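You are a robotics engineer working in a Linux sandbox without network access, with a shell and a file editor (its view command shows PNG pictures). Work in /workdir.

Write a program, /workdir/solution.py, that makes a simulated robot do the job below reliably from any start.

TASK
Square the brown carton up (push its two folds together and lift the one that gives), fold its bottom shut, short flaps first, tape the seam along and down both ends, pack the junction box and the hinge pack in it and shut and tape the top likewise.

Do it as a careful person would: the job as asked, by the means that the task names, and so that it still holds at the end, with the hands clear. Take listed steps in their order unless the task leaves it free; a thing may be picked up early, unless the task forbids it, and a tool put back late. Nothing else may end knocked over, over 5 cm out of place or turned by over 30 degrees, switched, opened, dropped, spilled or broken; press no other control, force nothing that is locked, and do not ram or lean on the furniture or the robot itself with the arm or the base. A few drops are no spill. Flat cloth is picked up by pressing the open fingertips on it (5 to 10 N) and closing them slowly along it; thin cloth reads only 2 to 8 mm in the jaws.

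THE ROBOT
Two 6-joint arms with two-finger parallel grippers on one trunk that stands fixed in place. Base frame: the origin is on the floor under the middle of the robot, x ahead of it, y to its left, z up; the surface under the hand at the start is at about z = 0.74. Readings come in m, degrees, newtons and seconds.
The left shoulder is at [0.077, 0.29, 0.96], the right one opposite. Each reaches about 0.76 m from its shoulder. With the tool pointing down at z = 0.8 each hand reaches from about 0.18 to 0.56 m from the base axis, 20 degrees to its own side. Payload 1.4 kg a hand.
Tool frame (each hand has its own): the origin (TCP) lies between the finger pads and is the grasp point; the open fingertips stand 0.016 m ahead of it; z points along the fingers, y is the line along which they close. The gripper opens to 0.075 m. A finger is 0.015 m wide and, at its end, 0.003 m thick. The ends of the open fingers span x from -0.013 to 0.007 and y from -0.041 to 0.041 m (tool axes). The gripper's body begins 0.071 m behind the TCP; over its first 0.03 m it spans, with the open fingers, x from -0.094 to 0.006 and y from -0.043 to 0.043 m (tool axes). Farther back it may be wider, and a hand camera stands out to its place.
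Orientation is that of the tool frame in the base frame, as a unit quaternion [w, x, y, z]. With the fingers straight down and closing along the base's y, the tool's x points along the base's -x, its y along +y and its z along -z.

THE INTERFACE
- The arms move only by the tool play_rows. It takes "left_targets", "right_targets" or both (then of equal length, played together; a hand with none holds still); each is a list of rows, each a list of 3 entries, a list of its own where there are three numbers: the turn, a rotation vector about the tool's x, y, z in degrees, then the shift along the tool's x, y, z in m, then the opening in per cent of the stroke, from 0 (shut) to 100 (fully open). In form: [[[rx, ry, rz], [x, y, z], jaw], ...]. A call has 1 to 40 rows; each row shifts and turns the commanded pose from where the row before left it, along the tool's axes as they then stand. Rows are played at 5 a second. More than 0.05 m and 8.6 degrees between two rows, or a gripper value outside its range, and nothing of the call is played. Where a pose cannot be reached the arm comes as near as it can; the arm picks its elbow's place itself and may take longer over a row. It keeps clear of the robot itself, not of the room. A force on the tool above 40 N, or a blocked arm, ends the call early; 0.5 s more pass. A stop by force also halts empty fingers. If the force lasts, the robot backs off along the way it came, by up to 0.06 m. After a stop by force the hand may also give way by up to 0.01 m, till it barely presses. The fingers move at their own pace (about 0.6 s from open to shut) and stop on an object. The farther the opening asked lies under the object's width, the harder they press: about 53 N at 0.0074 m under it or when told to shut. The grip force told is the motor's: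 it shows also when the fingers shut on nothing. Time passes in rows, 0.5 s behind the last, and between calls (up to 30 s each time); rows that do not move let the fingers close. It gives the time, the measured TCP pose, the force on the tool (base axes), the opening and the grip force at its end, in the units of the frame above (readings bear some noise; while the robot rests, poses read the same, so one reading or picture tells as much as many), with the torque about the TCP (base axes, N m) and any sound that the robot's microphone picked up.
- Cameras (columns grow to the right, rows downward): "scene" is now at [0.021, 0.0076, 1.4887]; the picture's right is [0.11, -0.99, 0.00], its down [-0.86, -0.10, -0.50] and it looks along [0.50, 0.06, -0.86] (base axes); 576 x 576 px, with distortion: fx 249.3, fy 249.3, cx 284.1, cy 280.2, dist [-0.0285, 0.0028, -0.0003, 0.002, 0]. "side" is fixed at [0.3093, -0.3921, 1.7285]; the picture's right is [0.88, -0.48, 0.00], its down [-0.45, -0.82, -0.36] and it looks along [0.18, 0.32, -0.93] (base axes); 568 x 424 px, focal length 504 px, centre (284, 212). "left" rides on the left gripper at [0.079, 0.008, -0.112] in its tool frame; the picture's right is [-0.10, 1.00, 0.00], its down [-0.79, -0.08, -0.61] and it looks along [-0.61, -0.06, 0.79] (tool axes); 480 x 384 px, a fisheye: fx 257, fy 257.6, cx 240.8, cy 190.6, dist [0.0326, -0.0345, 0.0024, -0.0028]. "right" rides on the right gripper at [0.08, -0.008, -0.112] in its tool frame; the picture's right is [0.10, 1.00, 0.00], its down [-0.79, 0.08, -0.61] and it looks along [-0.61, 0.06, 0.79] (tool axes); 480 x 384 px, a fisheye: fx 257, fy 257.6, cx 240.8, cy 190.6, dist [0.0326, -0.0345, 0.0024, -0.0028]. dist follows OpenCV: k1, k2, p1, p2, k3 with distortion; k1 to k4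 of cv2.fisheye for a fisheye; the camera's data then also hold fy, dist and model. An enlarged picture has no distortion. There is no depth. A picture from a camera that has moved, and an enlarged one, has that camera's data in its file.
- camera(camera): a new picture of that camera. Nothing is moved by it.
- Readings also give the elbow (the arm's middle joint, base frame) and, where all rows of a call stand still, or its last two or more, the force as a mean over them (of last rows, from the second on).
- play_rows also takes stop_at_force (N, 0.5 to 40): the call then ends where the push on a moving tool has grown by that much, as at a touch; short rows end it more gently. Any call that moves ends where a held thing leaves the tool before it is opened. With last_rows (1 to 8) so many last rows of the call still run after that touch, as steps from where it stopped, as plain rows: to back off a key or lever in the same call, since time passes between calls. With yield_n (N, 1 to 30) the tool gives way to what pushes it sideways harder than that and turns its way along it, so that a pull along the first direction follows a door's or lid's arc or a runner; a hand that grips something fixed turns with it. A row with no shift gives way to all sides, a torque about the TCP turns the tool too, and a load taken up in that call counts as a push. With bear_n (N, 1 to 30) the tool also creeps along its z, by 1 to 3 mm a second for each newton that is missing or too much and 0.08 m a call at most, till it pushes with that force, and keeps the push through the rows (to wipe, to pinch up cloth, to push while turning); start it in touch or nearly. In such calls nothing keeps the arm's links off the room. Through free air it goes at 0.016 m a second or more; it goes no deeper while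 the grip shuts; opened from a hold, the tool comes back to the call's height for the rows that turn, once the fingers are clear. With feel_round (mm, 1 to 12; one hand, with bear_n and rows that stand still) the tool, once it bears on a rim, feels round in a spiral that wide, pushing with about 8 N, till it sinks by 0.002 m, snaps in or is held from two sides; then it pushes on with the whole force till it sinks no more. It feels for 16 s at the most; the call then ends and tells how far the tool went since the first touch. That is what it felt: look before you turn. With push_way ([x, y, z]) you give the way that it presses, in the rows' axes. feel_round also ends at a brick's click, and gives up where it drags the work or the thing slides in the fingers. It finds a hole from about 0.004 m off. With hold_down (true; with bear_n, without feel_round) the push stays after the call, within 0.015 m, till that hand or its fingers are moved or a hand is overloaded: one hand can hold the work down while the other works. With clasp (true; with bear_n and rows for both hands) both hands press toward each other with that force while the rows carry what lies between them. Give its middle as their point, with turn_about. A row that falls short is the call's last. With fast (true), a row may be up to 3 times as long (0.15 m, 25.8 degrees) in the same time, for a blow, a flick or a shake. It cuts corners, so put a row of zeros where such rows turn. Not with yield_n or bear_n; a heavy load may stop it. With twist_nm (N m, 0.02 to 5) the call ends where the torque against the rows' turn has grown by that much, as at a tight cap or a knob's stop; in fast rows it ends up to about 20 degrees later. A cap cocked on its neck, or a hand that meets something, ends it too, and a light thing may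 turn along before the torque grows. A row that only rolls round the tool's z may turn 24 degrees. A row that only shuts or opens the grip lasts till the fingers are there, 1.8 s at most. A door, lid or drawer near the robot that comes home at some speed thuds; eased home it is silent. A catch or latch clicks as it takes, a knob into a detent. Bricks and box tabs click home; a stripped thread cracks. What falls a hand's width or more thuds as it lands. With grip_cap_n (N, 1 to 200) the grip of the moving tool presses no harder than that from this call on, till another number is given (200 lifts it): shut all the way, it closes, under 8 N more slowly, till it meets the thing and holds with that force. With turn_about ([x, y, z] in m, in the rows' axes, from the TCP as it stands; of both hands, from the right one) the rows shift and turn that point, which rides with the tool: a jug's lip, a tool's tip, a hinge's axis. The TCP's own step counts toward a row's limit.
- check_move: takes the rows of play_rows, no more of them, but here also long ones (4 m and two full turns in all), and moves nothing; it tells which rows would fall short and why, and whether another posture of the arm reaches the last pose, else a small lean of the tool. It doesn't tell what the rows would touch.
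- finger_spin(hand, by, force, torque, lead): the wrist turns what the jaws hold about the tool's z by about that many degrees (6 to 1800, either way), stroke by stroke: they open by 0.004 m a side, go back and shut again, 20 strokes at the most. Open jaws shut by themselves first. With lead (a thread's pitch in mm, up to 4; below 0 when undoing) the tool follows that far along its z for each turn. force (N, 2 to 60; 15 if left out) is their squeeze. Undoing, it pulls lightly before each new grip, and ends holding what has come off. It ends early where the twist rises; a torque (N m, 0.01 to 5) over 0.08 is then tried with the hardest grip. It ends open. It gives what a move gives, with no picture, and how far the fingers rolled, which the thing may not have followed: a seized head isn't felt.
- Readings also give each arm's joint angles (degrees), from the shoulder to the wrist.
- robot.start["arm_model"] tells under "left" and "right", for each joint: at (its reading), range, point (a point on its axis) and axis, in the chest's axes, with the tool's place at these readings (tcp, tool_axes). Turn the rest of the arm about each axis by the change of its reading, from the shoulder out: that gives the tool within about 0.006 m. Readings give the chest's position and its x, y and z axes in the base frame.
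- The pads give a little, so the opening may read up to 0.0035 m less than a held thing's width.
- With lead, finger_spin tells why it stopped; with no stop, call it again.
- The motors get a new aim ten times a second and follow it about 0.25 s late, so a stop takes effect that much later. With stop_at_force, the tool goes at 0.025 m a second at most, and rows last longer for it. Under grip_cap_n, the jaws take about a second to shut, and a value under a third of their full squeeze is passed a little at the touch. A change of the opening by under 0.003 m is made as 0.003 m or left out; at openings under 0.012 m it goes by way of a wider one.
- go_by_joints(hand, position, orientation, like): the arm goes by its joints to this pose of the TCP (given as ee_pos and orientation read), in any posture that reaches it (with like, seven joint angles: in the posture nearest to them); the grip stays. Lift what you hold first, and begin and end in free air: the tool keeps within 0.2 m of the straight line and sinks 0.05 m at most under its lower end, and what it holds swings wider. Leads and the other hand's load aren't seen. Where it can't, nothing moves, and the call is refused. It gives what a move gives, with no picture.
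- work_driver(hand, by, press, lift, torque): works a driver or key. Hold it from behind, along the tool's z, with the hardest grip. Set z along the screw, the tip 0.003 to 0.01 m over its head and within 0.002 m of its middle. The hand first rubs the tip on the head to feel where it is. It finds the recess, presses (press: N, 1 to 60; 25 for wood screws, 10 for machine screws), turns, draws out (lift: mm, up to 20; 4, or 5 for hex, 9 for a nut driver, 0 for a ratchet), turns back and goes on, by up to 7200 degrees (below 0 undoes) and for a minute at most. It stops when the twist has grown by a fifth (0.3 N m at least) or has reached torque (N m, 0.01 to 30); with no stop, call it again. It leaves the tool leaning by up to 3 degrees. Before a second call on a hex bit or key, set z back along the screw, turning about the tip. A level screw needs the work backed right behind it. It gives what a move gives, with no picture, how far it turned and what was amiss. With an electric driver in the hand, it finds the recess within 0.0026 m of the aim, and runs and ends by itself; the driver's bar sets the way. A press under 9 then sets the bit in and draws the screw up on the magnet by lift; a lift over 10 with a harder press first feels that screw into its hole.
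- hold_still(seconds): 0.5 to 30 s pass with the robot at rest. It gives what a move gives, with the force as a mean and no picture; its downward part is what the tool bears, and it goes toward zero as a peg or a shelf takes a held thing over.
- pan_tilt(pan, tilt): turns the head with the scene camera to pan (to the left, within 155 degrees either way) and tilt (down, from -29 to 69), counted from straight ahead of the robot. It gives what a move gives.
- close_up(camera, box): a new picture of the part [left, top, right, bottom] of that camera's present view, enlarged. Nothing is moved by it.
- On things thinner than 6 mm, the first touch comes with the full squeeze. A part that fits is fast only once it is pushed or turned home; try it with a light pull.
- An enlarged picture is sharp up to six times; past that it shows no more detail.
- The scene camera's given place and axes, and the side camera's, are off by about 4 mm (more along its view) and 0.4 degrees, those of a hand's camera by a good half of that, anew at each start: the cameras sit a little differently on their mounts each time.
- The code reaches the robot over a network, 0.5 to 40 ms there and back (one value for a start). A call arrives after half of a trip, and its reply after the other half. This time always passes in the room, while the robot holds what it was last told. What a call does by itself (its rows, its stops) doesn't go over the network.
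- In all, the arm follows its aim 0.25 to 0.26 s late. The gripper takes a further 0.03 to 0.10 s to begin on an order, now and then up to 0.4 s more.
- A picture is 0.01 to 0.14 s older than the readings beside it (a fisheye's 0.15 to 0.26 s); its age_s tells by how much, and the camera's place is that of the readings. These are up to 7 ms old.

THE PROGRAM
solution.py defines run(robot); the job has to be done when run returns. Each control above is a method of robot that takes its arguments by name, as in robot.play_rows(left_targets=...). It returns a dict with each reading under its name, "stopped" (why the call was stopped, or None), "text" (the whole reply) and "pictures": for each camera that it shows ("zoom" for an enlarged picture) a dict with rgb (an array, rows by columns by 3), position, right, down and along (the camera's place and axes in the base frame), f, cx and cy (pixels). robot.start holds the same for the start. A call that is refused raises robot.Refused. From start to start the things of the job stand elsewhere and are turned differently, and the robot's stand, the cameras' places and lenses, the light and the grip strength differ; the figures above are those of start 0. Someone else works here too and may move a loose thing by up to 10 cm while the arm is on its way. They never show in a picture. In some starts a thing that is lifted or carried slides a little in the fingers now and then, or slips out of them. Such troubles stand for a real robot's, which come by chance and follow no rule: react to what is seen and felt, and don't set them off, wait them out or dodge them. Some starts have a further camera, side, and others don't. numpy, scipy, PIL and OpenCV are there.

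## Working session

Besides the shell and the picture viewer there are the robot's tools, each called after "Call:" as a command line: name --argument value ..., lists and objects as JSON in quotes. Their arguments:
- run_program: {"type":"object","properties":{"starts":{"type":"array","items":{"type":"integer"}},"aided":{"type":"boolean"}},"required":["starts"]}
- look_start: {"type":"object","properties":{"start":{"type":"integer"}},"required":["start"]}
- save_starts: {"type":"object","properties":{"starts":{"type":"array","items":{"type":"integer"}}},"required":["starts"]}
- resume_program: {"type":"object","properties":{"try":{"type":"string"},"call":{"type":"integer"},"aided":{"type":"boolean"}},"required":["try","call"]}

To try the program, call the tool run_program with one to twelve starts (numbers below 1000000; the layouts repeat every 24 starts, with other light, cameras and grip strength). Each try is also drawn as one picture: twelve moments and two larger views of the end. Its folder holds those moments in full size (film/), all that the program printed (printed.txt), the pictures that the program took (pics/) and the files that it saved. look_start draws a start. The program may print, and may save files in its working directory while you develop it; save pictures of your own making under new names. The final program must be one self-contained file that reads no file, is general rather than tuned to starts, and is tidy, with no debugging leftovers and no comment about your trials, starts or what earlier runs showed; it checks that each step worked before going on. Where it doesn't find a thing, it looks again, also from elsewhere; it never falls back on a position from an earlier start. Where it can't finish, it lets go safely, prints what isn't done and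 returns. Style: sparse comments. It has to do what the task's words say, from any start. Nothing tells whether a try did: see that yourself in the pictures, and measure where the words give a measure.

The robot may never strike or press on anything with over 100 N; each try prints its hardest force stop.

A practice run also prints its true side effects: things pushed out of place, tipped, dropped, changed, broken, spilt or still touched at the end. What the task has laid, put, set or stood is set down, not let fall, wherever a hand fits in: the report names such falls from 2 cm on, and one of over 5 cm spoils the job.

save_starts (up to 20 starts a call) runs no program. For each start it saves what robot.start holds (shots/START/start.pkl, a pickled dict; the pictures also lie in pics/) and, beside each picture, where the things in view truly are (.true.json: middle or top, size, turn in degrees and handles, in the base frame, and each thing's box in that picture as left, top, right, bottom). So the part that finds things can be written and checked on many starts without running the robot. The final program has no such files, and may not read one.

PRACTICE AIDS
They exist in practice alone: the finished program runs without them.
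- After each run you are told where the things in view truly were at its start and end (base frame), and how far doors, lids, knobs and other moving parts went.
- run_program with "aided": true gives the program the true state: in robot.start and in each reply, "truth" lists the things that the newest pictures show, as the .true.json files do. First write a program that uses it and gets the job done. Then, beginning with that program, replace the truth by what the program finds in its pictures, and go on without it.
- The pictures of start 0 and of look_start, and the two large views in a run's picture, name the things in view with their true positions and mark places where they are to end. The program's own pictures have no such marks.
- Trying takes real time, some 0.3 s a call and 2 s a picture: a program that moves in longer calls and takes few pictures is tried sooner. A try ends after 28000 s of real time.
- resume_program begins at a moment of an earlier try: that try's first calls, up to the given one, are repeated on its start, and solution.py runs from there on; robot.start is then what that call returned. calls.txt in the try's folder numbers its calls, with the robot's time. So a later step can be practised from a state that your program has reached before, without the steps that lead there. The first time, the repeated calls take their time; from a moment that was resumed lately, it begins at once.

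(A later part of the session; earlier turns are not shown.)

```bash
cd /workdir && cat src/dev.py | head -120; cat src/bot.py
```

```text
import copy, pickle, time, os, json
np.set_printoptions(precision=4, suppress=True, linewidth=200)


class Counter:
    def __init__(self, robot, n):
        self._r, self.n, self.start, self.Refused = robot, n, robot.start, robot.Refused

    def __getattr__(self, name):
        f = getattr(self._r, name)
        def call(**k):
            self.n += 1
            if self.n > globals().get("CAP", 1300): raise RuntimeError("cap")
            return f(**k)
        return call


class Dev(Bot):
    job = None

    def __init__(self, robot):
        st = globals().get("RESUME")
        Bot.__init__(self, Counter(robot, st["n"] if st else 0))
        self.log, self.truth, self.cams = [], {}, {}
        if st:
            self.cmd = {s: np.array(v) for s, v in st["cmd"].items()}
            self.sent = {s: np.array(v) for s, v in st["sent"].items()}
            self.drag = {s: np.array(v) for s, v in st["drag"].items()}
            self.jaw = st["jaw"]
            self.truth = st["truth"]
            self.errors, self.load = {s: np.r_[v, np.zeros(12)][:18] for s, v in st["offset"].items()}, st["load"]
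        self.note(robot.start); SLIP.update({s: a[:6] for s, a in self.errors.items()})

    def note(self, r):
        self.fresh = set()
        for t in r.get("truth", []) or []:
            n = t["name"].replace("brown carton ", "")
            self.truth[n] = t
            self.fresh.add(n)

    def after(self):
        self.note(self.last)
        self.log.append(dict(n=self.robot.n, offset=dict(self.errors), load=dict(self.load), job=copy.deepcopy({k: v for k, v in vars(self.job).items() if k not in ("bot", "robot", "top", "latest")}) if self.job else None, cmd={s: T.tolist() for s, T in self.cmd.items()}, sent={s: T.tolist() for s, T in self.sent.items()}, drag={s: T.tolist() for s, T in self.drag.items()}, jaw=dict(self.jaw), truth=dict(self.truth), fresh=list(self.fresh),
                             r={k: v for k, v in self.last.items() if k not in ("pictures", "truth")}))
        pickle.dump(self.log, open("log.pkl", "wb"))
        extra = [l for l in self.last["text"].split("\n") if not re.match(r"(left|right)[_ ](ee_pos|orientation|force|mean force|torque|opening|finger_force|joint|elbow)|chest|head|clock|stopped in|stops so far", l)]
        if extra:
            print(*[e.replace("heard: ", "*") for e in extra], end=" ")

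    def show(self, tag, *sides):
        print(f"[{self.robot.n}] {tag}", end="")
        for s in sides:
            M, C = self.hand(s), self.cmd[s]
            print(f" {s[0].upper()}: p", M[:3, 3].round(3), "dp", ((M[:3, 3] - C[:3, 3]) * 1000).round(0).astype(int),
                  "F", self.force(s).round(0).astype(int), "op", round(self.opening(s) * 1000, 1), end="")
        print()

    def carton(self):
        T = self.truth
        f = lambda n: (("%d" if n in self.fresh else "(%d)") % T[n]["now"]) if n in T else "?"
        c = T.get("inside", {})
        print("     walls", f("left wall"), f("right wall"), f("back wall"), "| bot LRFB", *[f(s + " bottom flap") for s in ("left", "right", "front", "back")],
              "| top", *[f(s + " top flap") for s in ("left", "right", "front", "back")], "|", c.get("top"), c.get("yaw"),
              *([T["brown carton"]["centre"], T["brown carton"]["tilt"]] if "brown carton" in self.fresh else []))

    def zoom(self, cam, P, size):
        if cam not in self.cams or cam in SIDES:
            self.cams[cam] = {k: v for k, v in self.robot.camera(camera=cam)["pictures"][cam].items()}
        c = self.cams[cam]
        u = project(c, P)
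        h = size / 2 * c["f"] / ((np.asarray(P) - c["position"]) @ c["along"])
        H, W = c["rgb"].shape[:2]
        box = [max(0, u[0] - h), max(0, u[1] - h), min(W, u[0] + h), min(H, u[1] + h)]
        try:
            r = self.robot.close_up(camera=cam, box=[int(round(v)) for v in box])
        except self.robot.Refused as e:
            print("zoom refused", e); return
        self.note(r)
        r["pictures"]["zoom"]["rgb"]
        return r["pictures"]["zoom"]

    def head(self, P):
        d = np.asarray(P) - vec(0, 0, 1.5)
        self.last = self.robot.pan_tilt(pan=float(np.degrees(np.arctan2(d[1], d[0]))), tilt=float(min(68, np.degrees(np.arctan2(-d[2], np.hypot(*d[:2]))))))
        self.cams.pop("scene", None)
        self.after()


def quiet(fn):
    """Sends the prints to out.txt."""
    def run(robot):
        import contextlib, traceback
        with open("out.txt", "w") as f, contextlib.redirect_stdout(f):
            try:
                fn(robot)
            except Exception:
                traceback.print_exc(file=f)
    return run


def flat(b):
    c=b.truth["inside"]; z=b.truth["junction box"]["foot_top_z"][0]
    return pose([c["top"][0],c["top"][1],z],rot(Z,c["yaw"]))@pose([0,0.0397,0]), c["yaw"]


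def gunframe(b):
    g = b.truth["red tape gun"]
    return pose(g["handles"][0], rot(Z, g["yaw"]))


def guntruth(b):
    g = b.truth["red tape gun"]; h = vec(*g["handles"][0]); d = vec(*g["centre"]) - h
    R0 = b.read("right")[:3, :3] @ (b.job.H[:3, :3] if b.job.H is not None else np.array([[0, 0, -1], [0, 1, 0], [1, 0, 0.0]]))
    def err(w):
        R = expm(w) @ R0
        return np.r_[(R @ vec(0.0933, 0.0173, 0) - d) * 10, R[2, 2] - np.cos(np.radians(g["tilt"])), w * 0.02]
    return pose(h, expm(least_squares(err, np.zeros(3)).x) @ R0)



SIDES = ("left", "right")


def friction(q):
    weight = 0.92 * np.sin(q[1]) + 0.58 * np.cos(q[1] + q[2] - FORE_BEND) + 0.15 * np.cos(q[1:4].sum())
    return np.radians([0.28, 0.21 + abs(weight), 0.85, 1.0, 0.8, 0.8])


class Halt(Exception):
    """The job cannot go on."""


class Stopped(Halt):
    """A move was cut short."""


def nearest(side, T):
    """T, or where a joint's limit forbids it, the fingertips in their place and the hand turned as little as may be."""
    q, margin = ik(side, T)
    if margin > 0.5:
        return T
    miss = lambda P: np.r_[at(P - T, TIP), 0.03 * logm(P[:3, :3] @ T[:3, :3].T)]
    bounds = LOW + SLIP[side] + 0.01, HIGH + SLIP[side] - 0.01
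    fit = least_squares(lambda q: miss(fk(side, q)), np.clip(q, *bounds), bounds=bounds); margin < -5 and print(f"!{side[0]}{margin:.0f}", end=" ")
    if np.linalg.norm(fit.fun) > 0.015:
        raise Stopped("out of reach")
    return fk(side, fit.x)


class Bot:
    def __init__(self, robot):
        self.robot = robot
        self.last = robot.start
        self.errors = {s: np.zeros(18) for s in SIDES}
        self.cmd = {s: self.hand(s) for s in SIDES}
        self.sent = {s: self.read(s) for s in SIDES}
        self.drag = {s: np.zeros(6) for s in SIDES}
        self.jaw = {s: 100.0 for s in SIDES}
        self.load = {s: (0.0, TIP) for s in SIDES}
        self.cargo = {s: np.zeros((0, 3)) for s in SIDES}
        self.rips = 0

    def read(self, side):
        w, x, y, z = self.last[side + "_orientation"]
        return pose(self.last[side + "_ee_pos"], Rotation.from_quat([x, y, z, w]).as_matrix())

    def hand(self, side):
        return truer(side, ik(side, self.read(side))[0], self.errors[side])

    def opening(self, side):
        return self.last[side + "_opening"]

    def force(self, side):
        return vec(*self.last.get(side + "_mean force", self.last[side + "_force"]))

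    def line(self, side, *goals, speed=0.12, spin=35, start=None):
        path, A = [], self.cmd[side] if start is None else start
        for B in goals:
            n = int(np.ceil(max(np.linalg.norm(B[:3, 3] - A[:3, 3]) / (0.2 * speed),
                                np.degrees(np.linalg.norm(logm(A[:3, :3].T @ B[:3, :3]))) / (0.2 * spin), 1)))
            path += [blend(A, B, (i + 1) / n) for i in range(n)]
            A = B
        return path

    def swing(self, side, B, start=None):
        A = self.cmd[side] if start is None else start
        ends = ik(side, A)[0], ik(side, B)[0]
        path = np.array([fk(side, q) for q in np.linspace(*ends, 9)])
        steps = np.diff(path, axis=0)
        n = int(8 * max(np.linalg.norm(steps[:, :3, 3], axis=1).max() / 0.04, np.linalg.norm(steps[:, :3, :3], axis=(1, 2)).max() / 0.18))
        return [fk(side, q) for q in np.linspace(*ends, n + 2)[1:-1]] + [B]

    def play(self, left=None, right=None, jaws=None, rest=0, **options):
        """Follows the paths, leading each joint by its friction."""
        paths = {s: [nearest(s, T) for T in p] for s, p in zip(SIDES, (left, right)) if p is not None}
        for s, value in (jaws or {}).items():
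            self.jaw[s] = float(value)
            paths.setdefault(s, [self.cmd[s]])
        state = {s: (self.cmd[s], self.sent[s], self.drag[s]) for s in paths}
        rows = []
        for i in range(max(map(len, paths.values())) + rest):
            new, parts = {}, 1
            for s, (aim, sent, drag) in state.items():
                T = paths[s][min(i, len(paths[s]) - 1)]
                q = joints(s, T, self.errors[s])
                drag = np.clip(drag + (q - joints(s, aim, self.errors[s])) / 0.003, -1, 1)
                sag = levers(s, q, self.load[s][1])[:, 2] * self.load[s][0] / STIFF
                new[s] = T, fk(s, np.clip(q + sag + friction(q) * drag, LOW + 0.01, HIGH - 0.01)), drag
                D = inv(sent) @ new[s][1]
                parts = max(parts, int(np.linalg.norm(D[:3, 3]) / 0.049) + 1, int(np.linalg.norm(logm(D[:3, :3])) / 0.148) + 1)
            rows += [{s: (blend(state[s][0], new[s][0], k / parts), blend(state[s][1], new[s][1], k / parts), new[s][2]) for s in paths}
                     for k in range(1, parts + 1)]
            state = new
        for first in range(0, len(rows), 40):
            chunk, args = rows[first:first + 40], {}
            for s in paths:
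                sent = [self.sent[s]] + [row[s][1] for row in chunk]
                steps = [inv(P) @ Q for P, Q in zip(sent, sent[1:])]
                args[s + "_targets"] = [[np.degrees(logm(D[:3, :3])).tolist(), D[:3, 3].tolist(), self.jaw[s]] for D in steps]
            self.last = self.robot.play_rows(**args, **options)
            short = {s: v for s in paths for k, v in self.last.items() if s in k and "out of reach" in k}
            self.rips += len(re.findall(r"\brip", self.last["text"]))
            for s in paths:
                self.cmd[s], self.sent[s], self.drag[s] = chunk[-1][s]
            self.after()
            why = self.last["stopped"]; (why or short) and print("!! stopped", str(why or short)[:120])
            if short and (first + 40 < len(rows) or max(map(float, re.findall(r"short by ([\d.]+) m", str(short))), default=1) > 0.015):
                why = why or "out of reach"
            for s in SIDES if why else short:
                self.reaim(s)
            if why:
                raise Stopped(why)

    def reaim(self, side):
        """A stop leaves the arm's aim unknown; this makes it the measured pose."""
        self.cmd[side], self.sent[side], self.drag[side] = self.hand(side), self.read(side), np.zeros(6)
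        position, orientation, like = (list(map(float, self.last[side + key])) for key in ("_ee_pos", "_orientation", "_joint angles"))
        with suppress(self.robot.Refused):
            self.last = self.robot.go_by_joints(hand=side, position=position, orientation=orientation, like=like); self.after()

    def after(self):
        pass

    def go(self, side, *goals, jaw=None, speed=0.12, spin=35, **options):
        self.play(**{side: self.line(side, *goals, speed=speed, spin=spin)}, jaws=None if jaw is None else {side: jaw}, **options)

    def grip(self, side, jaw, **options):
        self.play(jaws={side: jaw}, rest=2, **options)

    def settle(self, rounds=2, **goals):
        for _ in range(rounds):
            self.play(**{s: self.line(s, shifted(self.cmd[s], at(T, TIP) - at(self.hand(s), TIP))) for s, T in goals.items()}, rest=1)
```

```bash
cd /workdir && for d in runs/1[2-4]*_start*; do l=$(grep -m1 "^calib" $d/out.txt 2>/dev/null | sed 's/calib \[[^]]*\]//; s/array//g' | cut -c1-150); [ -n "$l" ] && echo "${d#runs/} $l"; done | tail -70
```

```text
121_start71  [1 1] z 0.7411 [([ 0.6, -0. , -0.6,  2.8, -0.9,  1.2]), ([ 0.3, -0.1, -0.8,  1.2, -0.6, -2.1])]
123_start62  [1 1] z 0.7332 [([ 0.5, -0.5, -0.5,  1.1, -0.6,  0.9]), ([ 0.3, -0.3,  0.3, -0.8, -0. , -0.8])]
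123_start70  [1.8 1. ] z 0.7314 [([ 0.4,  0.1, -1. , -3.2, -0.5, -0.8]), ([-0.7, -0.3, -0.3,  0.6, -2.5, -1.7])]
123_start72  [1.6 1. ] z 0.7351 [([ 0.7, -0.1, -0.9, -1.3,  1.8, -3.7]), ([-0.3, -0.2, -0.2,  1.1, -0.1, -1.6])]
123_start73  [1. 1.] z 0.7329 [([ 0.7, -0.6, -0.5,  3.7,  1.3, -0.1]), ([ 0.5, -0.1, -0.1,  1.4,  1.6,  1.8])]
123_start74  [1.6 1.5] z 0.7345 [([ 0.4,  0. , -0.9,  1.7,  0.3, -6.1]), ([ 0.2, -0.1,  0.3, -2.4,  0.9,  3.2])]
123_start75  [1.  3.4] z 0.7332 [([ 0.3, -0.4, -0.3,  2.1, -0.2,  3.1]), ([ 0. , -0.6, -0.5, 11.4, -2.1, -1.5])]
123_start77  [1.4 1.3] z 0.7254 [([ 0.8, -0.3, -0.9, -2.7,  1.8, -1.5]), ([-0.2,  0.1, -0. , -2.1,  0.3, -4.5])]
123_start78  [1.6 1. ] z 0.7438 [([ 0.1,  0. , -0.4,  3.9, -2.1,  2.5]), ([ 0.7,  0.1, -0.4, -1.5,  0.9, -0.8])]
123_start80  [1.3 1. ] z 0.7342 [([ 1. , -0.4, -0.3,  4.1,  2.8, -1.7]), ([ 0.3, -0.2,  0. ,  1.6,  0.9,  2. ])]
123_start83  [1 1] z 0.741 [([ 0.1, -0.3, -0.4, -1.2, -0.5, -1.5]), ([ 0.1, -0.2, -0.2, -0.6,  0.8, -2.8])]
123_start90  [1.3 1. ] z 0.7335 [([ 0.8, -0.3, -0.5,  0.6,  0.7, -2.2]), ([-0.3, -0.1, -0.7, -2.1, -2.4,  0. ])]
123_start93  [1 1] z 0.7336 [([ 0.2, -0.3, -1. , -1.6, -0.4,  1.8]), ([-0.7, -0.1, -0.4,  0.5, -2. ,  2.3])]
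126_start100  [1. 1.] z 0.7442 [([ 1.2, -0.2, -0.8,  2.5,  0.7, -0.2]), ([ 0. , -0.2, -0.3, -1.7, -1.4, -1.9])]
126_start101  [1.2 1.1] z 0.7312 [([ 0.6,  0.1, -1. , -3. ,  1.7, -1.2]), ([-0.2,  0.1, -0.2, -2. ,  0.3, -4.3])]
126_start102  [1.4 1. ] z 0.7404 [([ 0.1, -0.9, -1.4,  5.7, -1.9,  2.9]), ([ 0.7,  0. , -0.4, -1.5,  1. , -0.7])]
126_start103  [1.  1.6] z 0.7254 [([ 1.4,  0. , -0.8,  0.5,  1.4,  2.2]), ([ 0.3, -0. , -0.1, -5.2, -0.4, -0.1])]
126_start104  [1.4 1. ] z 0.736 [([ 0.9, -0.5, -0.6,  4.6,  2.8, -1.7]), ([ 0.1, -0.1, -0.1,  1.8,  0.8,  1.8])]
126_start105  [1 1] z 0.7307 [([ 0.4, -0.2, -1.2,  1.1, -0.4,  0.7]), ([ 0.2, -0. , -0.4, -2. ,  0.6,  0.9])]
126_start106  [1 1] z 0.7323 [([ 0.4, -0.1, -1.1,  0.2, -1.3,  0.2]), ([ 0.4, -0. , -0.4, -2.1,  1.1,  0.4])]
126_start107  [1 1] z 0.7396 [([ 0.2, -0.1, -0.6, -1.2, -0.7, -1.5]), ([ 0.2, -0.1, -0.3, -0.6,  0.8, -2.8])]
126_start96  [1.6 1. ] z 0.7432 [([ 0.5, -0.1, -0.8, -1.5,  1.8, -4. ]), ([-0.6, -0.2, -0.2,  1.1, -0.1, -1.2])]
126_start97  [1 1] z 0.7367 [([ 0.8, -0.4, -0.7,  3.9,  1.1, -0.2]), ([ 0.7, -0.1, -0.2,  1.4,  1.6,  1.9])]
126_start98  [1.6 1.2] z 0.7394 [([ 0.5,  0.2, -1. ,  1.6,  0.5, -6. ]), ([ 0.3, -0.1,  0.2, -2.2,  1. ,  3.2])]
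126_start99  [1.  3.3] z 0.7318 [([ 0.1, -0.3, -0.4,  2.1, -0.2,  3.1]), ([-0.1, -0.6, -0.5, 11.4, -2.1, -1.1])]
127_start108  [1.2 1. ] z 0.7409 [([-0.3,  0. , -0.7, -3. , -0.9, -0. ]), ([-0.7, -0.2, -0.5,  2.8, -0.3,  1.2])]
127_start109  [1 1] z 0.7349 [([ 0.3,  0.1, -1.3, -1.4, -0.8, -0.1]), ([ 0. , -0.2, -0.2, -2.1, -0.2, -1.5])]
127_start110  [1 1] z 0.7431 [([ 0.3, -0.3, -1. ,  1.3, -0.6,  0.9]), ([ 0.1, -0.1,  0.1, -0.7, -0. , -0.7])]
127_start111  [1.3 1.1] z 0.7291 [([ 0.6, -0.1, -0.8,  3.2,  0.9, -2.7]), ([-0.3, -0.4,  0.5,  3. ,  0.3,  0.4])]
127_start112  [1 1] z 0.7341 [([-0.4, -0.3, -0.4,  0.1, -2.3,  3.6]), ([-0.2, -0.3,  0.2,  1.5,  0.9, -0.3])]
127_start113  [1.1 1. ] z 0.7433 [([ 0.1, -0.3, -0.4,  3. , -1.8,  3.7]), ([ 0. , -0.2, -0.3,  1.1, -0.5,  1.1])]
127_start114  [1 1] z 0.7345 [([ 0.6,  0.2, -0.9,  0.3,  0.5, -2. ]), ([-0.4,  0.1, -0.9, -2.1, -2.4,  0.2])]
127_start115  [1.3 1. ] z 0.7458 [([ 0.1, -0.6, -0.4,  2.3,  0.2, -4.6]), ([-0. , -0. , -0.6,  2.9, -0.4,  1. ])]
127_start116  [1.  1.5] z 0.7348 [([ 0.4, -0.4, -0.6,  1.2, -0.1, -1.9]), ([-0.1, -0.2, -0.5, -0.7, -1. , -5.1])]
127_start117  [1 1] z 0.7366 [([ 0.1, -0.5, -0.6, -1.7, -0.2,  1.9]), ([-0.7, -0.1, -0.3,  0.4, -2. ,  2.3])]
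127_start118  [1.3 1. ] z 0.7385 [([-0.1,  0.3, -1.7, -2.5, -0.3, -0.7]), ([-1. , -0.1, -0.7,  0.9, -2.5, -1.3])]
127_start119  [1 1] z 0.745 [([ 0.4, -0.5, -0.5,  3.1, -0.8,  1.2]), ([ 0.1, -0.1, -0.9,  1.2, -0.4, -2.1])]
131_start122  [1.8 1. ] z 0.7395 [([ 0.8,  0.1, -0.9,  1.6,  0.4, -6. ]), ([ 0.6,  0.1, -0.1, -2.2,  0.9,  3.2])]
134_start1  [1 1] z 0.7367 [([ 0.6, -0.5, -0.7,  3.7,  1.4,  0. ]), ([ 0.5,  0.1, -0.4,  1.4,  1.7,  2. ])]
134_start10  [1 1] z 0.7393 [([ 0.1, -0.1, -0.8,  0. , -1.4,  0.3]), ([ 0.3, -0.2, -0.4, -2. ,  1.1,  0.3])]
134_start13  [1.7 1. ] z 0.722 [([-0.2, -0. , -1.3, -1.3, -0.7, -0.4]), ([-0.4, -0.1, -0.4, -1.9, -0.2, -1.4])]
134_start14  [1 1] z 0.7277 [([ 0. , -0.1, -0.9,  0.9, -0.9,  0.6]), ([ 0.1, -0.2, -0. , -0.8, -0.1, -0.5])]
134_start17  [1.4 1. ] z 0.7424 [([ 0.2, -0.2, -0.5,  3.1, -1.9,  3.6]), ([ 0.1, -0.2, -0.4,  1.3, -0.5,  1.1])]
134_start21  [1 1] z 0.7386 [([ 0.3, -0.3, -1.1, -1.5, -0.5,  1.7]), ([-0.6,  0. , -0.2,  0.2, -2.1,  2.4])]
134_start3  [1.4 3.2] z 0.7338 [([ 0.2, -0.3, -0.7,  2.4, -0.3,  3.3]), ([-0.2, -0.5, -0.5, 11.3, -2.1, -1.5])]
134_start6  [1.4 1. ] z 0.7375 [([ 0.2, -0.1, -0.6,  4.2, -1.9,  2.4]), ([ 0.7,  0.1, -0.2, -1.7,  1. , -0.6])]
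135_start132  [1.3 1. ] z 0.7308 [([-0.1, -0.3, -0.7, -2.7, -0.8,  0.2]), ([-0.5, -0.4, -0.5,  3. , -0.3,  1.5])]
135_start133  [1 1] z 0.7387 [([ 0.2, -0. , -1.2, -1.4, -0.8, -0. ]), ([-0.3, -0.1,  0.1, -2.4, -0.3, -1.7])]
135_start134  [1 1] z 0.7455 [([ 0.2, -0.3, -0.7,  1.1, -0.6,  0.6]), ([ 0. , -0.2,  0.2, -0.8, -0.1, -0.5])]
135_start135  [1.1 1.2] z 0.7488 [([ 0.6, -0.3, -0.5,  3.2,  1. , -2.8]), ([-0.2, -0.2, -0.3,  3.6,  0.4,  0.8])]
135_start136  [1 1] z 0.7336 [([-0.5, -0.2, -0.4, -0. , -2.3,  3.5]), ([-0.1, -0.2,  0.3,  1.4,  0.9, -0.8])]
135_start137  [1.5 1. ] z 0.7397 [([ 0. , -0.3, -0.4,  3. , -2. ,  3.5]), ([ 0.1, -0.3, -0.3,  1.2, -0.4,  1.1])]
135_start138  [1 1] z 0.7405 [([ 1. , -0.3, -0.7,  0.8,  0.8, -1.7]), ([-0.2, -0.2, -0.6, -2.1, -2.4,  0.2])]
135_start140  [1.1 1.6] z 0.7344 [([ 0.6, -0.5, -0.7,  1.5, -0. , -2.3]), ([ 0.1, -0.1, -0.4, -0.8, -1. , -5. ])]
135_start145  [1 1] z 0.7404 [([ 0.8, -0.7, -0.5,  3.7,  1.3,  0.1]), ([ 0.6, -0.1, -0.1,  1.1,  1.8,  1.7])]
135_start148  [1 1] z 0.7408 [([ 1.3, -0.1, -0.6,  2.4,  0.8, -0.2]), ([ 0.1, -0.2, -0.2, -1.8, -1.3, -1.9])]
135_start150  [1.3 1. ] z 0.739 [([ 0. , -0. , -0.7,  4.1, -2.1,  2.5]), ([ 0.6,  0.1, -0.4, -1.5,  1. , -0.7])]
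135_start154  [1 1] z 0.7354 [([ 0.2, -0.1, -1. ,  0. , -1.3,  0.2]), ([ 0.3,  0. , -0.5, -2.2,  1.1,  0.6])]
141_start156  [1.2 1. ] z 0.744 [([-0.2,  0. , -0.8, -2.9, -0.9, -0. ]), ([-0.6, -0.4, -0.2,  2.7, -0.3,  1.5])]
141_start164  [1.1 1.6] z 0.735 [([ 0.3, -0.2, -0.5,  0.8, -0.1, -2.4]), ([-0.2, -0.2, -0.4, -0.8, -1.1, -5. ])]
141_start168  [1 1] z 0.734 [([ 0.5,  0.2, -1. , -1.6,  1.8, -4.1]), ([-0.6, -0.1, -0.3,  1. , -0. , -1.6])]
141_start178  [1. 1.] z 0.7403 [([ 0.5, -0.1, -0.8, -0.1, -1.4,  0.3]), ([ 0.5, -0. , -0.6, -2.1,  1. ,  0.1])]
143_start120  [1.7 1. ] z 0.7444 [([ 0.5,  0.2, -1.2, -1.4,  1.7, -3.8]), ([-0.7, -0.2,  0. ,  0.8, -0. , -1.6])]
143_start123  [1.3 3.3] z 0.7499 [([-0.1, -0. , -0.6,  2.1, -0.2,  3.2]), ([-0.3, -0. , -0.2, 10.5, -2.1, -1.4])]
143_start124  [1.  1.1] z 0.739 [([ 1.1, -0.6, -0.7,  2.9,  0.7,  0.1]), ([-0. , -0.2, -0.2, -1.8, -1.4, -1.9])]
143_start126  [1.5 1. ] z 0.7359 [([ 0.2, -0.3, -0.5,  4.2, -1.9,  2.6]), ([ 0.7,  0.1, -0.1, -1.7,  1. , -0.8])]
143_start128  [1.3 1. ] z 0.7375 [([ 1. , -0.2, -0.5,  4.1,  2.7, -1.9]), ([ 0.3, -0.1, -0.1,  1.8,  0.8,  1.7])]
143_start131  [1.2 1. ] z 0.7308 [([ 0.2, -0.3, -0.4, -1.2, -0.6, -1.5]), ([ 0.3, -0.1, -0.2, -0.6,  0.8, -2.7])]
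143_start133  [1 1] z 0.7392 [([ 0.2, -0. , -1.2, -1.4, -0.8, -0. ]), ([-0.3, -0.1,  0.1, -2.5, -0.3, -1.6])]
143_start140  [1.1 1.6] z 0.734 [([ 0.6, -0.5, -0.5,  1.2,  0.1, -2.3]), ([ 0.1, -0.2, -0.3, -0.8, -1. , -5. ])]
```

```bash
cd /workdir && cat src/job.py; grep -n "def \|^class " src/eye.py src/kin.py
```

```text
ORIGIN = np.zeros(3)
SIGN = {"left": 1, "right": -1}
PARK = {"left": pose((0.2, 0.47, 1.0), down(50, 10)), "right": pose((0.12, -0.5, 1.0), down(-70, 10))}
SURVEY = ((0.44, 0.12, -0.28, 0.92, 0, 15, 0), (0.33, 0.12, -0.22, 0.97, -20, 30, -20), (0.36, 0.3, -0.48, 0.9, -50, 20, -50),
          (0.48, 0.28, -0.44, 0.88, -85, 5, -85), (0.5, 0.24, -0.2, 0.95, -60, 45, -10), (0.44, 0.2, -0.08, 0.9, -95, 35, -80),
          (0.5, 0.14, -0.12, 0.88, -25, 40, -30), (0.42, -0.04, -0.34, 0.9, -10, 45, -75), (0.42, 0.07, -0.33, 0.9, 55, 20, -20),
          (0.46, 0.26, -0.42, 0.85, -85, 52, -5))
GOODS = {"hinge pack": vec(0.085, 0.05, 0.034) / 2, "junction box": vec(0.102, 0.054, 0.042) / 2}


def drum(radius, middle, *heights):
    return np.array([(x, y, z) for x, y in zip(*arc(radius, np.arange(0, 360, 15))) for z in heights]) + middle


ROLL, ROLLER, NOSE, GUN_MIDDLE = vec(0.126, 0.027, 0), vec(0.2345, -0.0335, 0), vec(0.246, 0, -0.029), vec(0.11, 0.015, 0)
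HANDLE = np.r_[CUBE * (0.0625, 0.012, 0.01), CUBE * (0.0625, 0.007, 0.015)] + X * 0.002
PLATE = np.array([(x, y, -0.029) for x, y in ((0.05, -0.015), (0.05, 0.04), (0.16, 0.04), (0.235, -0.04))])
RED, TAPE, STEEL = 1, 2, 3
GUN_SHAPES = ((HANDLE, RED), (drum(0.036, ROLL, 0.025), RED), (drum(0.013, ROLL, 0.03), RED), (drum(0.036, ROLL, -0.025), RED),
              (drum(0.055, ROLL, -0.024, 0.024), TAPE), (drum(0.012, ROLLER, -0.024, 0.024), TAPE), (PLATE, STEEL))
GUN_SKIN = np.vstack([shape for shape, _ in GUN_SHAPES])
GUN_PARTS = (ORIGIN, (0.064, 0.013, 0.016)), (ROLL, (0.055, 0.055, 0.029)), ((0.21, -0.022, 0), (0.038, 0.025, 0.029))
GUN_TILTS = (0, 0), (-5, 180), (49, -90), (14, -90), (-21, -90), (-6, 90)


def resting(x, z):
    """The gun at an x, y, yaw, pitch and roll with its lowest point at z; its own x runs along the handle to the nose."""
    R = rot(Z, x[2]) @ rot(Y, x[3]) @ rot(X, x[4])
    return pose((x[0], x[1], z - (GUN_SKIN @ R[2]).min()), R)


def draw_gun(cam, G):
    eye, picture = at(inv(G), cam["position"]), np.zeros(cam["rgb"].shape[:2], np.uint8)
    order = lambda middle: (round(middle[2], 3) * eye[2], -np.linalg.norm(middle - eye))
    for shape, stuff in sorted(GUN_SHAPES, key=lambda part: order(part[0].mean(0))):
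        cv2.fillConvexPoly(picture, cv2.convexHull(np.int32(project(cam, at(G, shape)) * 16)), stuff, shift=4)
    return picture


def planar(x, z):
    return pose((x[0], x[1], z), rot(Z, x[2]))


def corners(solids):
    return [at(P, CUBE * half) for P, half in solids]


class Job:
    def __init__(self, bot):
        self.bot, self.robot = bot, bot.robot
        self.z, self.things, self.carton = 0.74, {}, None

    def move(self, jaws=None, rest=0, **goals):
        self.bot.play(**{s: self.bot.swing(s, T) for s, T in goals.items()}, jaws=jaws, rest=rest)

    def zoom(self, point, size):
        u, v = project(self.scene, point)
        half = size / 2 * self.scene["f"] / ((point - self.scene["position"]) @ self.scene["along"])
        box = np.clip([u - half, v - half, u + half, v + half], 0, self.pixels).round().astype(int).tolist()
        cam = self.robot.close_up(camera="scene", box=box)["pictures"]["zoom"]
        return placed({k: cam[k] for k in ("rgb", "f", "cx", "cy")}, view(self.scene))

    def look(self, point, size):
        """An enlarged picture with masks of what stands on the bench in it."""
        cam = self.zoom(point, size)
        clear = 1 - cover(cam, corners([self.leaflet]))
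        free = 1 - cover(cam, [part for s in SIDES for part in limbs(s, self.bot.hand(s), self.bot.opening(s))])
        bench, above = (cover(cam, [np.r_[self.outline, self.outline + Z * h]]) & free for h in (0, 0.06))
        stuff = kinds(cam["rgb"], self.wood)
        masks = {name: mask * clear for name, mask in stuff.items()}
        self.latest = dict(cam, shade=shade(cam["rgb"]), bench=bench, above=above, pale=stuff["grey"] + stuff["blue"], **masks)
        return self.latest

    def overview(self, y):
        return self.look(vec(0.52, y / 2 - 0.05, self.z), 1.2)

    def glance(self, side):
        mount, wood = self.eyes[side]
        cam = placed(dict(self.robot.camera(camera=side)["pictures"][side].items()), self.bot.hand(side) @ mount)
        return dict(cam, **kinds(cam["rgb"], wood))

    def chart(self, top):
        """Finds the bench's near left corner and the leaflet in the top view; gives where the bench is bare."""
        self.wood = commonest(tint(top[200:480, 300:900]))
        stuff = kinds(top, self.wood)
        front = front_edge(top, stuff, vec(0.55, -0.15, self.z))
        x, y, _ = np.moveaxis(at(inv(front), grid(self.z)), -1, 0)
        wooden = np.histogram(y, np.arange(0, 1, 0.005), weights=(1 - stuff["grey"] - stuff["blue"]) * (abs(x - 0.25) < 0.25))[0]
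        end = 0.005 * np.argmax(wooden < 0.35 * wooden.max())
        self.bench, y = front @ pose(Y * end), y - end
        wood, paper = (cv2.morphologyEx(np.uint8(stuff[kind] * (x > near) * (x < 0.62) * (y < -edge) * (y > -1.1)), cv2.MORPH_OPEN, np.ones((5, 5)))
                       for kind, near, edge in (("wood", 0.005, 0.005), ("grey", 0.2, 0.02)))
        self.outline = np.array([grid(self.z)[i, j] for (j, i), in cv2.convexHull(cv2.findNonZero(wood))])
        outline = max(cv2.findContours(paper, cv2.RETR_EXTERNAL, cv2.CHAIN_APPROX_SIMPLE)[0], key=cv2.contourArea)
        ring = [grid(self.z)[i, j] for (j, i), in cv2.approxPolyDP(cv2.convexHull(outline), 6, True)]
        a, b = max(zip(ring, np.roll(ring, -1, 0)), key=lambda edge: edge[1][1] - edge[0][1])
        self.foot = pose((a + b) / 2, rot(Z, heading(b - a) - 90))
        self.leaflet = self.foot @ pose(R=rot(Y, 27)) @ pose((0.008, 0, 0.148)), vec(0.012, np.linalg.norm(b - a) / 2 + 0.005, 0.155)
        return (stuff["wood"] > 0) & (x > 0) & (y < 0)

    def survey(self):
        bot = self.bot
        self.move(**PARK)
        self.robot.pan_tilt(pan=-10, tilt=58)
        self.scene = dict(self.robot.camera(camera="scene")["pictures"]["scene"].items())
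        self.pixels = len(self.scene["rgb"])
        cams = [self.scene] + [self.zoom(vec(0.52, y, self.z), 0.55) for y in (0.2, -0.48, -0.14)]
        top = mosaic(cams, self.z)
        bare = cv2.medianBlur(np.uint8(self.chart(top)), 9) > 0
        shots, slips = [], {s: [] for s in SIDES}
        for x, *ys, z, yaw, lean, toward in SURVEY:
            goals = {s: pose((x, y, z), down(SIGN[s] * yaw, lean, SIGN[s] * toward)) for s, y in zip(SIDES, ys)}
            near = max(0.05 - clearance(s, T, [self.leaflet], 0.075, bot.cargo[s]) for s, T in goals.items())
            self.move(rest=1, **{s: shifted(T, -X * max(near, 0) * 1.3) for s, T in goals.items()})
            for s in SIDES:
                cam = dict(self.robot.camera(camera=s)["pictures"][s].items())
                q, mount = ik(s, bot.read(s))[0], inv(bot.read(s)) @ view(cam)
                guess = placed(cam, fk(s, q + np.mean(slips[s] or [0], 0)) @ mount)
                found = locate(guess, top, self.z, bare, (30 if slips[s] else 80, 8, 3))
                if found:
                    shots.append((s, q, mount, cam, *found[1:]))
                    slips[s].append(ik(s, view(found[0]) @ inv(mount))[0] - q)
        if min(map(len, slips.values())) < 3:
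            raise Halt("the hand cameras do not make out the bench")
        doubt = [max(1, np.linalg.norm(logm(fk(s, np.mean(slips[s], 0))[:3, :3] @ FLANGE.T)) / 0.055) for s in SIDES]
        self.scene, self.z, bot.errors = calibrate(self.scene, self.z, shots, doubt)
        self.chart(mosaic([placed(cam, view(self.scene)) for cam in cams], self.z))
        self.scene.pop("rgb")
        SLIP.update({s: arm[:6] for s, arm in bot.errors.items()})
        print("calib", [len(s[4]) for s in shots], np.round(doubt, 1), "z", round(self.z, 4), [np.degrees(a[:6]).round(1) for a in bot.errors.values()]); self.shots = shots if hasattr(bot, "fake") else None
        bot.cmd = {s: bot.hand(s) for s in SIDES}
        self.eyes = {s: (nudged(mount, bot.errors[s][18:]), np.median(tint(cam["rgb"])[tuple(np.int32(pixels).T[::-1])], 0))
                     for s, _, mount, cam, _, pixels in shots[::-1]}
        self.move(**PARK)
        self.G = self.find_gun(self.overview(-0.6))[1]
        cam = self.overview(-0.1)
        self.carton = self.find_flat(self.look(self.find_flat(cam)[:3, 3] - Z * 0.07, 0.5)), 2, np.zeros(8)
        for name in GOODS:
            self.things[name] = self.find_good(cam, name)[1:]
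            self.good(name)
        self.gun_place = self.gun()

    def find_flat(self, cam):
        shapes = corners((pose(Z * (SHORT / 2 + BOARD)) @ P, half) for P, half in boards(2, np.zeros(8)))
        weight = cam["card"] - cam["wood"]
        _, x = seek(cam, lambda x: covered(cam, at(planar(x, self.z), shapes), weight), cam["card"], Z * self.z, 0.25, range(-180, 0, 15))
        slots = np.array([(-0.03, v, 0.011) for v in np.r_[0.055:0.11:0.005, -0.11:-0.055:0.005]])
        light = lambda x: np.min([sample(cam, at(planar(x, self.z), slots + X * u)[None])[0].mean() for u in np.arange(-0.004, 0.0041, 0.001)])
        return planar(min(x, x + (0, 0, 180), key=light), self.z + SHORT / 2 + BOARD)

    def find_good(self, cam, name):
        """The junction box is a mirror: only its top differs from the bench."""
        others = cover(cam, corners((P, half + 0.002) for n, (P, half) in self.things.items() if n != name))
        K, angle, flaps = self.carton
        screened = cover(cam, [board for board in at(K, corners(boards(angle, flaps))) if board[:, 2].max() > self.z + 0.08])
        pale, found = (cam["grey"] + cam["blue"]) * np.float32(0.3 * cam["bench"] + 0.7 * cam["above"]) * (1 - others), []
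        blue, printed = cam["blue"] * (cam["shade"][..., :2].sum(-1) < -0.09), name == "hinge pack"
        weight = pale - cam["wood"] + cam["card"] * (1.3 * screened - 1) + blue * (1 if printed else -1)
        for half, doubt in ((GOODS[name], 0), (GOODS[name][[0, 2, 1]], 0.06)):
            def score(x):
                box = at(planar(x, self.z + half[2]), CUBE * half)
                return cv2.mean(weight, cover(cam, [box if printed else box[1::2]]))[0] + contrast(cam, box[[1, 3, 7, 5, 1]])
            clue = pale * cam["bench"] * (1 - screened) * (blue if printed else 1)
            value, x = seek(cam, score, clue, Z * (self.z + 1.6 * half[2]), 0.07, range(0, 180, 15), 3)
            found.append((value - doubt, planar(x, self.z + half[2]), half))
        return max(found, key=lambda one: one[0])

    def find_gun(self, cam):
        """The gun lying flat or, where the picture is plainly against that, at whatever tilt."""
        seen = kinds(cam["rgb"], self.wood)
        stuff = np.uint8(seen["red"] + 2 * seen["tape"] + 3 * seen["wood"])
        worth = (-0.3, 1, -1, -1), (-0.1, -0.5, 0.5, -0.5), (0, -0.5, -0.5, 0)
        score = lambda x: (tally(x) * worth).sum()
        share = lambda x: score(x) / max(tally(x).sum(1) @ np.max(worth, 1), 0.004 * cam["f"] ** 2)

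        def tally(x):
            drawn = draw_gun(cam, resting(x, self.z))
            return cv2.calcHist([drawn, stuff], [0, 1], drawn, [3, 4], [1, 4, 0, 4])

        def place(tilt, along, size):
            middle = at(resting([0, 0, 0, *tilt], self.z + along / 4), (along, along / 5, 0))
            return np.r_[seek(cam, lambda x: score([*x, *tilt]), seen["red"], middle, size, range(-180, 180, 15))[1], tilt]

        x, steps = place(GUN_TILTS[0], 0.07, 0.2), vec(0.01, 0.01, 4, 12, 15)
        if share(x) < 0.78 and seen["red"].sum() > 100:
            fits = [climb(score, place(tilt, *seed), steps)[1] for tilt in GUN_TILTS for seed in ((0, 0.07), (0.06, 0.2))]
            value, tilted = climb(score, max(fits, key=score), -steps)
            x = tilted if value > 1.08 * score(x) else x
        return share(x), resting(x, self.z)

    def find_carton(self, cam, K, angle, flaps):
        weight, posture = cam["card"] - cam["wood"], pose(Z * K[2, 3], K[:3, :3])
        shapes = at(posture, corners(boards(angle, flaps)))
        score = lambda x, shapes: covered(cam, at(planar(x, 0), shapes), weight) / cam["f"] ** 2
        _, x = seek(cam, lambda x: score(x, shapes), cam["card"], shapes.mean((0, 1)), 0.22, range(-36, 37, 12))
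        x = climb(lambda x: score(x, at(posture, corners(boards(x[3], flaps)))), np.r_[x, angle], vec(0.004, 0.004, 2, 4))[1]
        mask = cover(cam, at(planar(x, 0) @ posture, corners(boards(x[3], flaps))))
        seen = (cam["card"] * mask).sum()
        return (seen - (cam["wood"] * mask).sum()) / max((cam["card"] * (cam["bench"] | mask)).sum(), 0.4 * mask.sum(), 1), planar(x, 0) @ posture, x[3], flaps

    def search(self, name, find, point, size, enough):
        """Looks where the thing was, and failing that over the whole bench with the arms drawn aside."""
        found = find(self.look(point, size))
        if found[0] < enough:
            print("!! again", name, found[0])
            self.stand_back()
            found = max((find(self.look(p, size)) for p in (find(self.overview(point[1]))[1][:3, 3], point)), key=lambda one: one[0])
        if np.linalg.norm(found[1][:2, 3] - point[:2]) > size / 4:
            print("!! moved", name); found = find(self.look(found[1][:3, 3], size))
        if found[0] < enough * 0.8:
            raise Halt(f"the {name} is not to be seen")
        if found[0] < enough * 1.1: print(f"<{name} {found[0]:.2f}>", end=" ")
        return found[1:]

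    def good(self, name):
        self.things[name] = self.search(name, lambda cam: self.find_good(cam, name), self.things[name][0][:3, 3], 0.32, 1.35)
        return self.things[name]

    def gun(self):
        self.G, = self.search("tape gun", self.find_gun, at(self.G, X * 0.06), 0.45, 0.55)
        return self.G

    def see(self, *beliefs):
        """The carton's pose, the angle of its walls and those of its flaps, in whichever believed posture fits best."""
        beliefs = beliefs or [self.carton]
        find = lambda cam: max((self.find_carton(cam, *belief) for belief in beliefs), key=lambda found: found[0])
        K, angle, flaps = self.search("carton", find, beliefs[0][0][:3, 3], 0.46, 0.85)
        if K[1, 0] > 0 and K[2, 1] > 0.7:
            K, flaps = K @ pose((0, 0, arc(SHORT, angle)[1] - SHORT), rot(Y, 180)), flaps[[2, 3, 0, 1, 6, 7, 4, 5]]
        self.carton = K, angle, flaps
        return self.carton

    def find_flaps(self, cam, K, angle, flaps):
        """The upper flaps' angles; a short flap under a folded long one counts as shut."""
        found = flaps.copy()
        for i in (4, 6, 5, 7) * 2:
            if i % 2:
                options = [90] if max(found[[4, 6]]) > 24 else range(0, 106, 3)
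            else:
                options = [*(range(39, 52, 3) if i == 6 and found[4] > 80 else range(-33, 64, 3)), 90]
            found[i] = self.find_flap(cam, K, angle, bent(found, {i: flaps[i]}), i, options)
        return found

    def see_flaps(self):
        for _ in range(2):
            K, angle, flaps = self.see()
            if min(flaps[4:]) > 85 and self.taped(-0.01, 0.01) > 0.8:
                break
            self.carton = K, angle, self.find_flaps(self.latest, K, angle, flaps); print("flaps", self.carton[2][4:])
            if abs(self.carton[2] - flaps)[::2].max() < 8:
                break

    def taped(self, start, end):
        """The share of this stretch of the seam that is redder than the card beside it, or gleams."""
        K, cam = self.carton[0], self.latest
        strips = at(K, [[(u, HEIGHT, k * v) for u in np.linspace(start, last, 40)] for v, last in ((0.008, end), (0.048, 0.09)) for k in (-1, 1)])
        red, light = (sample(cam, strips, cam[layer])[0][..., 0] for layer in ("shade", "rgb"))
        share = np.mean((red[:2] > np.median(red[2:]) + 0.05) | (light[:2] > np.median(light[2:]) * 1.09)); print("taped", round(share, 2))
        return share

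    def find_flap(self, cam, K, angle, flaps, i, options):
        """An upper flap's angle by the edges between the boards; near the believed one unless the picture is plainly against that."""
        (below, beside), weight = edges(cam), (cam["card"] - cam["wood"]) / 10
        sheets = [(K @ P, half + X * BOARD) for P, half in boards(angle, bent(flaps, {i: 0}))]
        P, half = sheets.pop(4 + i)
        layers = np.array([0 * weight] + [nearness(cam, *sheet) for sheet in sheets])
        front, others = layers.max(0), np.uint8(layers.argmax(0))

        def score(a):
            faces = np.where(nearness(cam, P @ pose(-Y * FLAP / 2, rot(X, a)) @ pose(Y * FLAP / 2), half) > front, np.uint8(99), others)
            borders = below[1:][faces[1:] != faces[:-1]].sum() + beside[:, 1:][faces[:, 1:] != faces[:, :-1]].sum()
            return borders + weight[faces > 0].sum() + 40 / (1 + ((a - flaps[i]) / 15) ** 2)
        return max(options, key=score)
src/eye.py:3:def view(cam):
src/eye.py:7:def placed(cam, T):
src/eye.py:11:def project(cam, P):
src/eye.py:28:def sample(cam, P, image=None):
src/eye.py:43:def grid(z):
src/eye.py:48:def mosaic(cams, z):
src/eye.py:57:def grain(rgb):
src/eye.py:62:def nudged(T, d):
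src/eye.py:66:def locate(cam, top, z, usable, reaches=(44, 8, 3)):
src/eye.py:98:def truer(side, q, arm):
src/eye.py:104:def joints(side, T, arm):
src/eye.py:109:def calibrate(scene, z, shots, doubt):
src/eye.py:114:    def errors(x, side, q, mount, cam, points, pixels):
src/eye.py:137:def tint(rgb):
src/eye.py:141:def shade(rgb):
src/eye.py:145:def commonest(tints):
src/eye.py:153:def kinds(rgb, wood):
src/eye.py:161:def front_edge(top, stuff, start):
src/eye.py:176:def cover(cam, shapes):
src/eye.py:183:def covered(cam, shapes, weight):
src/eye.py:188:def contrast(cam, ring):
src/eye.py:198:def lifted(cam, pixel, z):
src/eye.py:203:def climb(score, x, steps):
src/eye.py:209:def seek(cam, score, clue, middle, size, yaws, tries=1):
src/eye.py:222:def slip(side, q, arm):
src/eye.py:230:def nearness(cam, P, half):
src/eye.py:238:def edges(cam):
src/kin.py:21:def vec(*a):
src/kin.py:25:def unit(v):
src/kin.py:30:def expm(w):
src/kin.py:34:def logm(R):
src/kin.py:38:def rot(axis, deg):
src/kin.py:42:def pose(p=(0, 0, 0), R=None):
src/kin.py:50:def inv(T):
src/kin.py:54:def at(T, p):
src/kin.py:58:def heading(v):
src/kin.py:62:def shifted(T, d):
src/kin.py:66:def blend(A, B, t):
src/kin.py:71:def frame(z, y):
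src/kin.py:77:def wrap(deg, period=360):
src/kin.py:81:def chain(side, q):
src/kin.py:96:def fk(side, q):
src/kin.py:100:def ik(side, T):
src/kin.py:124:def tip(p, R, point=TIP):
src/kin.py:128:def levers(side, q, point):
src/kin.py:133:def pressing(side, T, force, point=TIP):
src/kin.py:139:def droop(q):
src/kin.py:143:def down(yaw=0, lean=0, toward=None):
src/kin.py:148:def arc(radius, deg):
```

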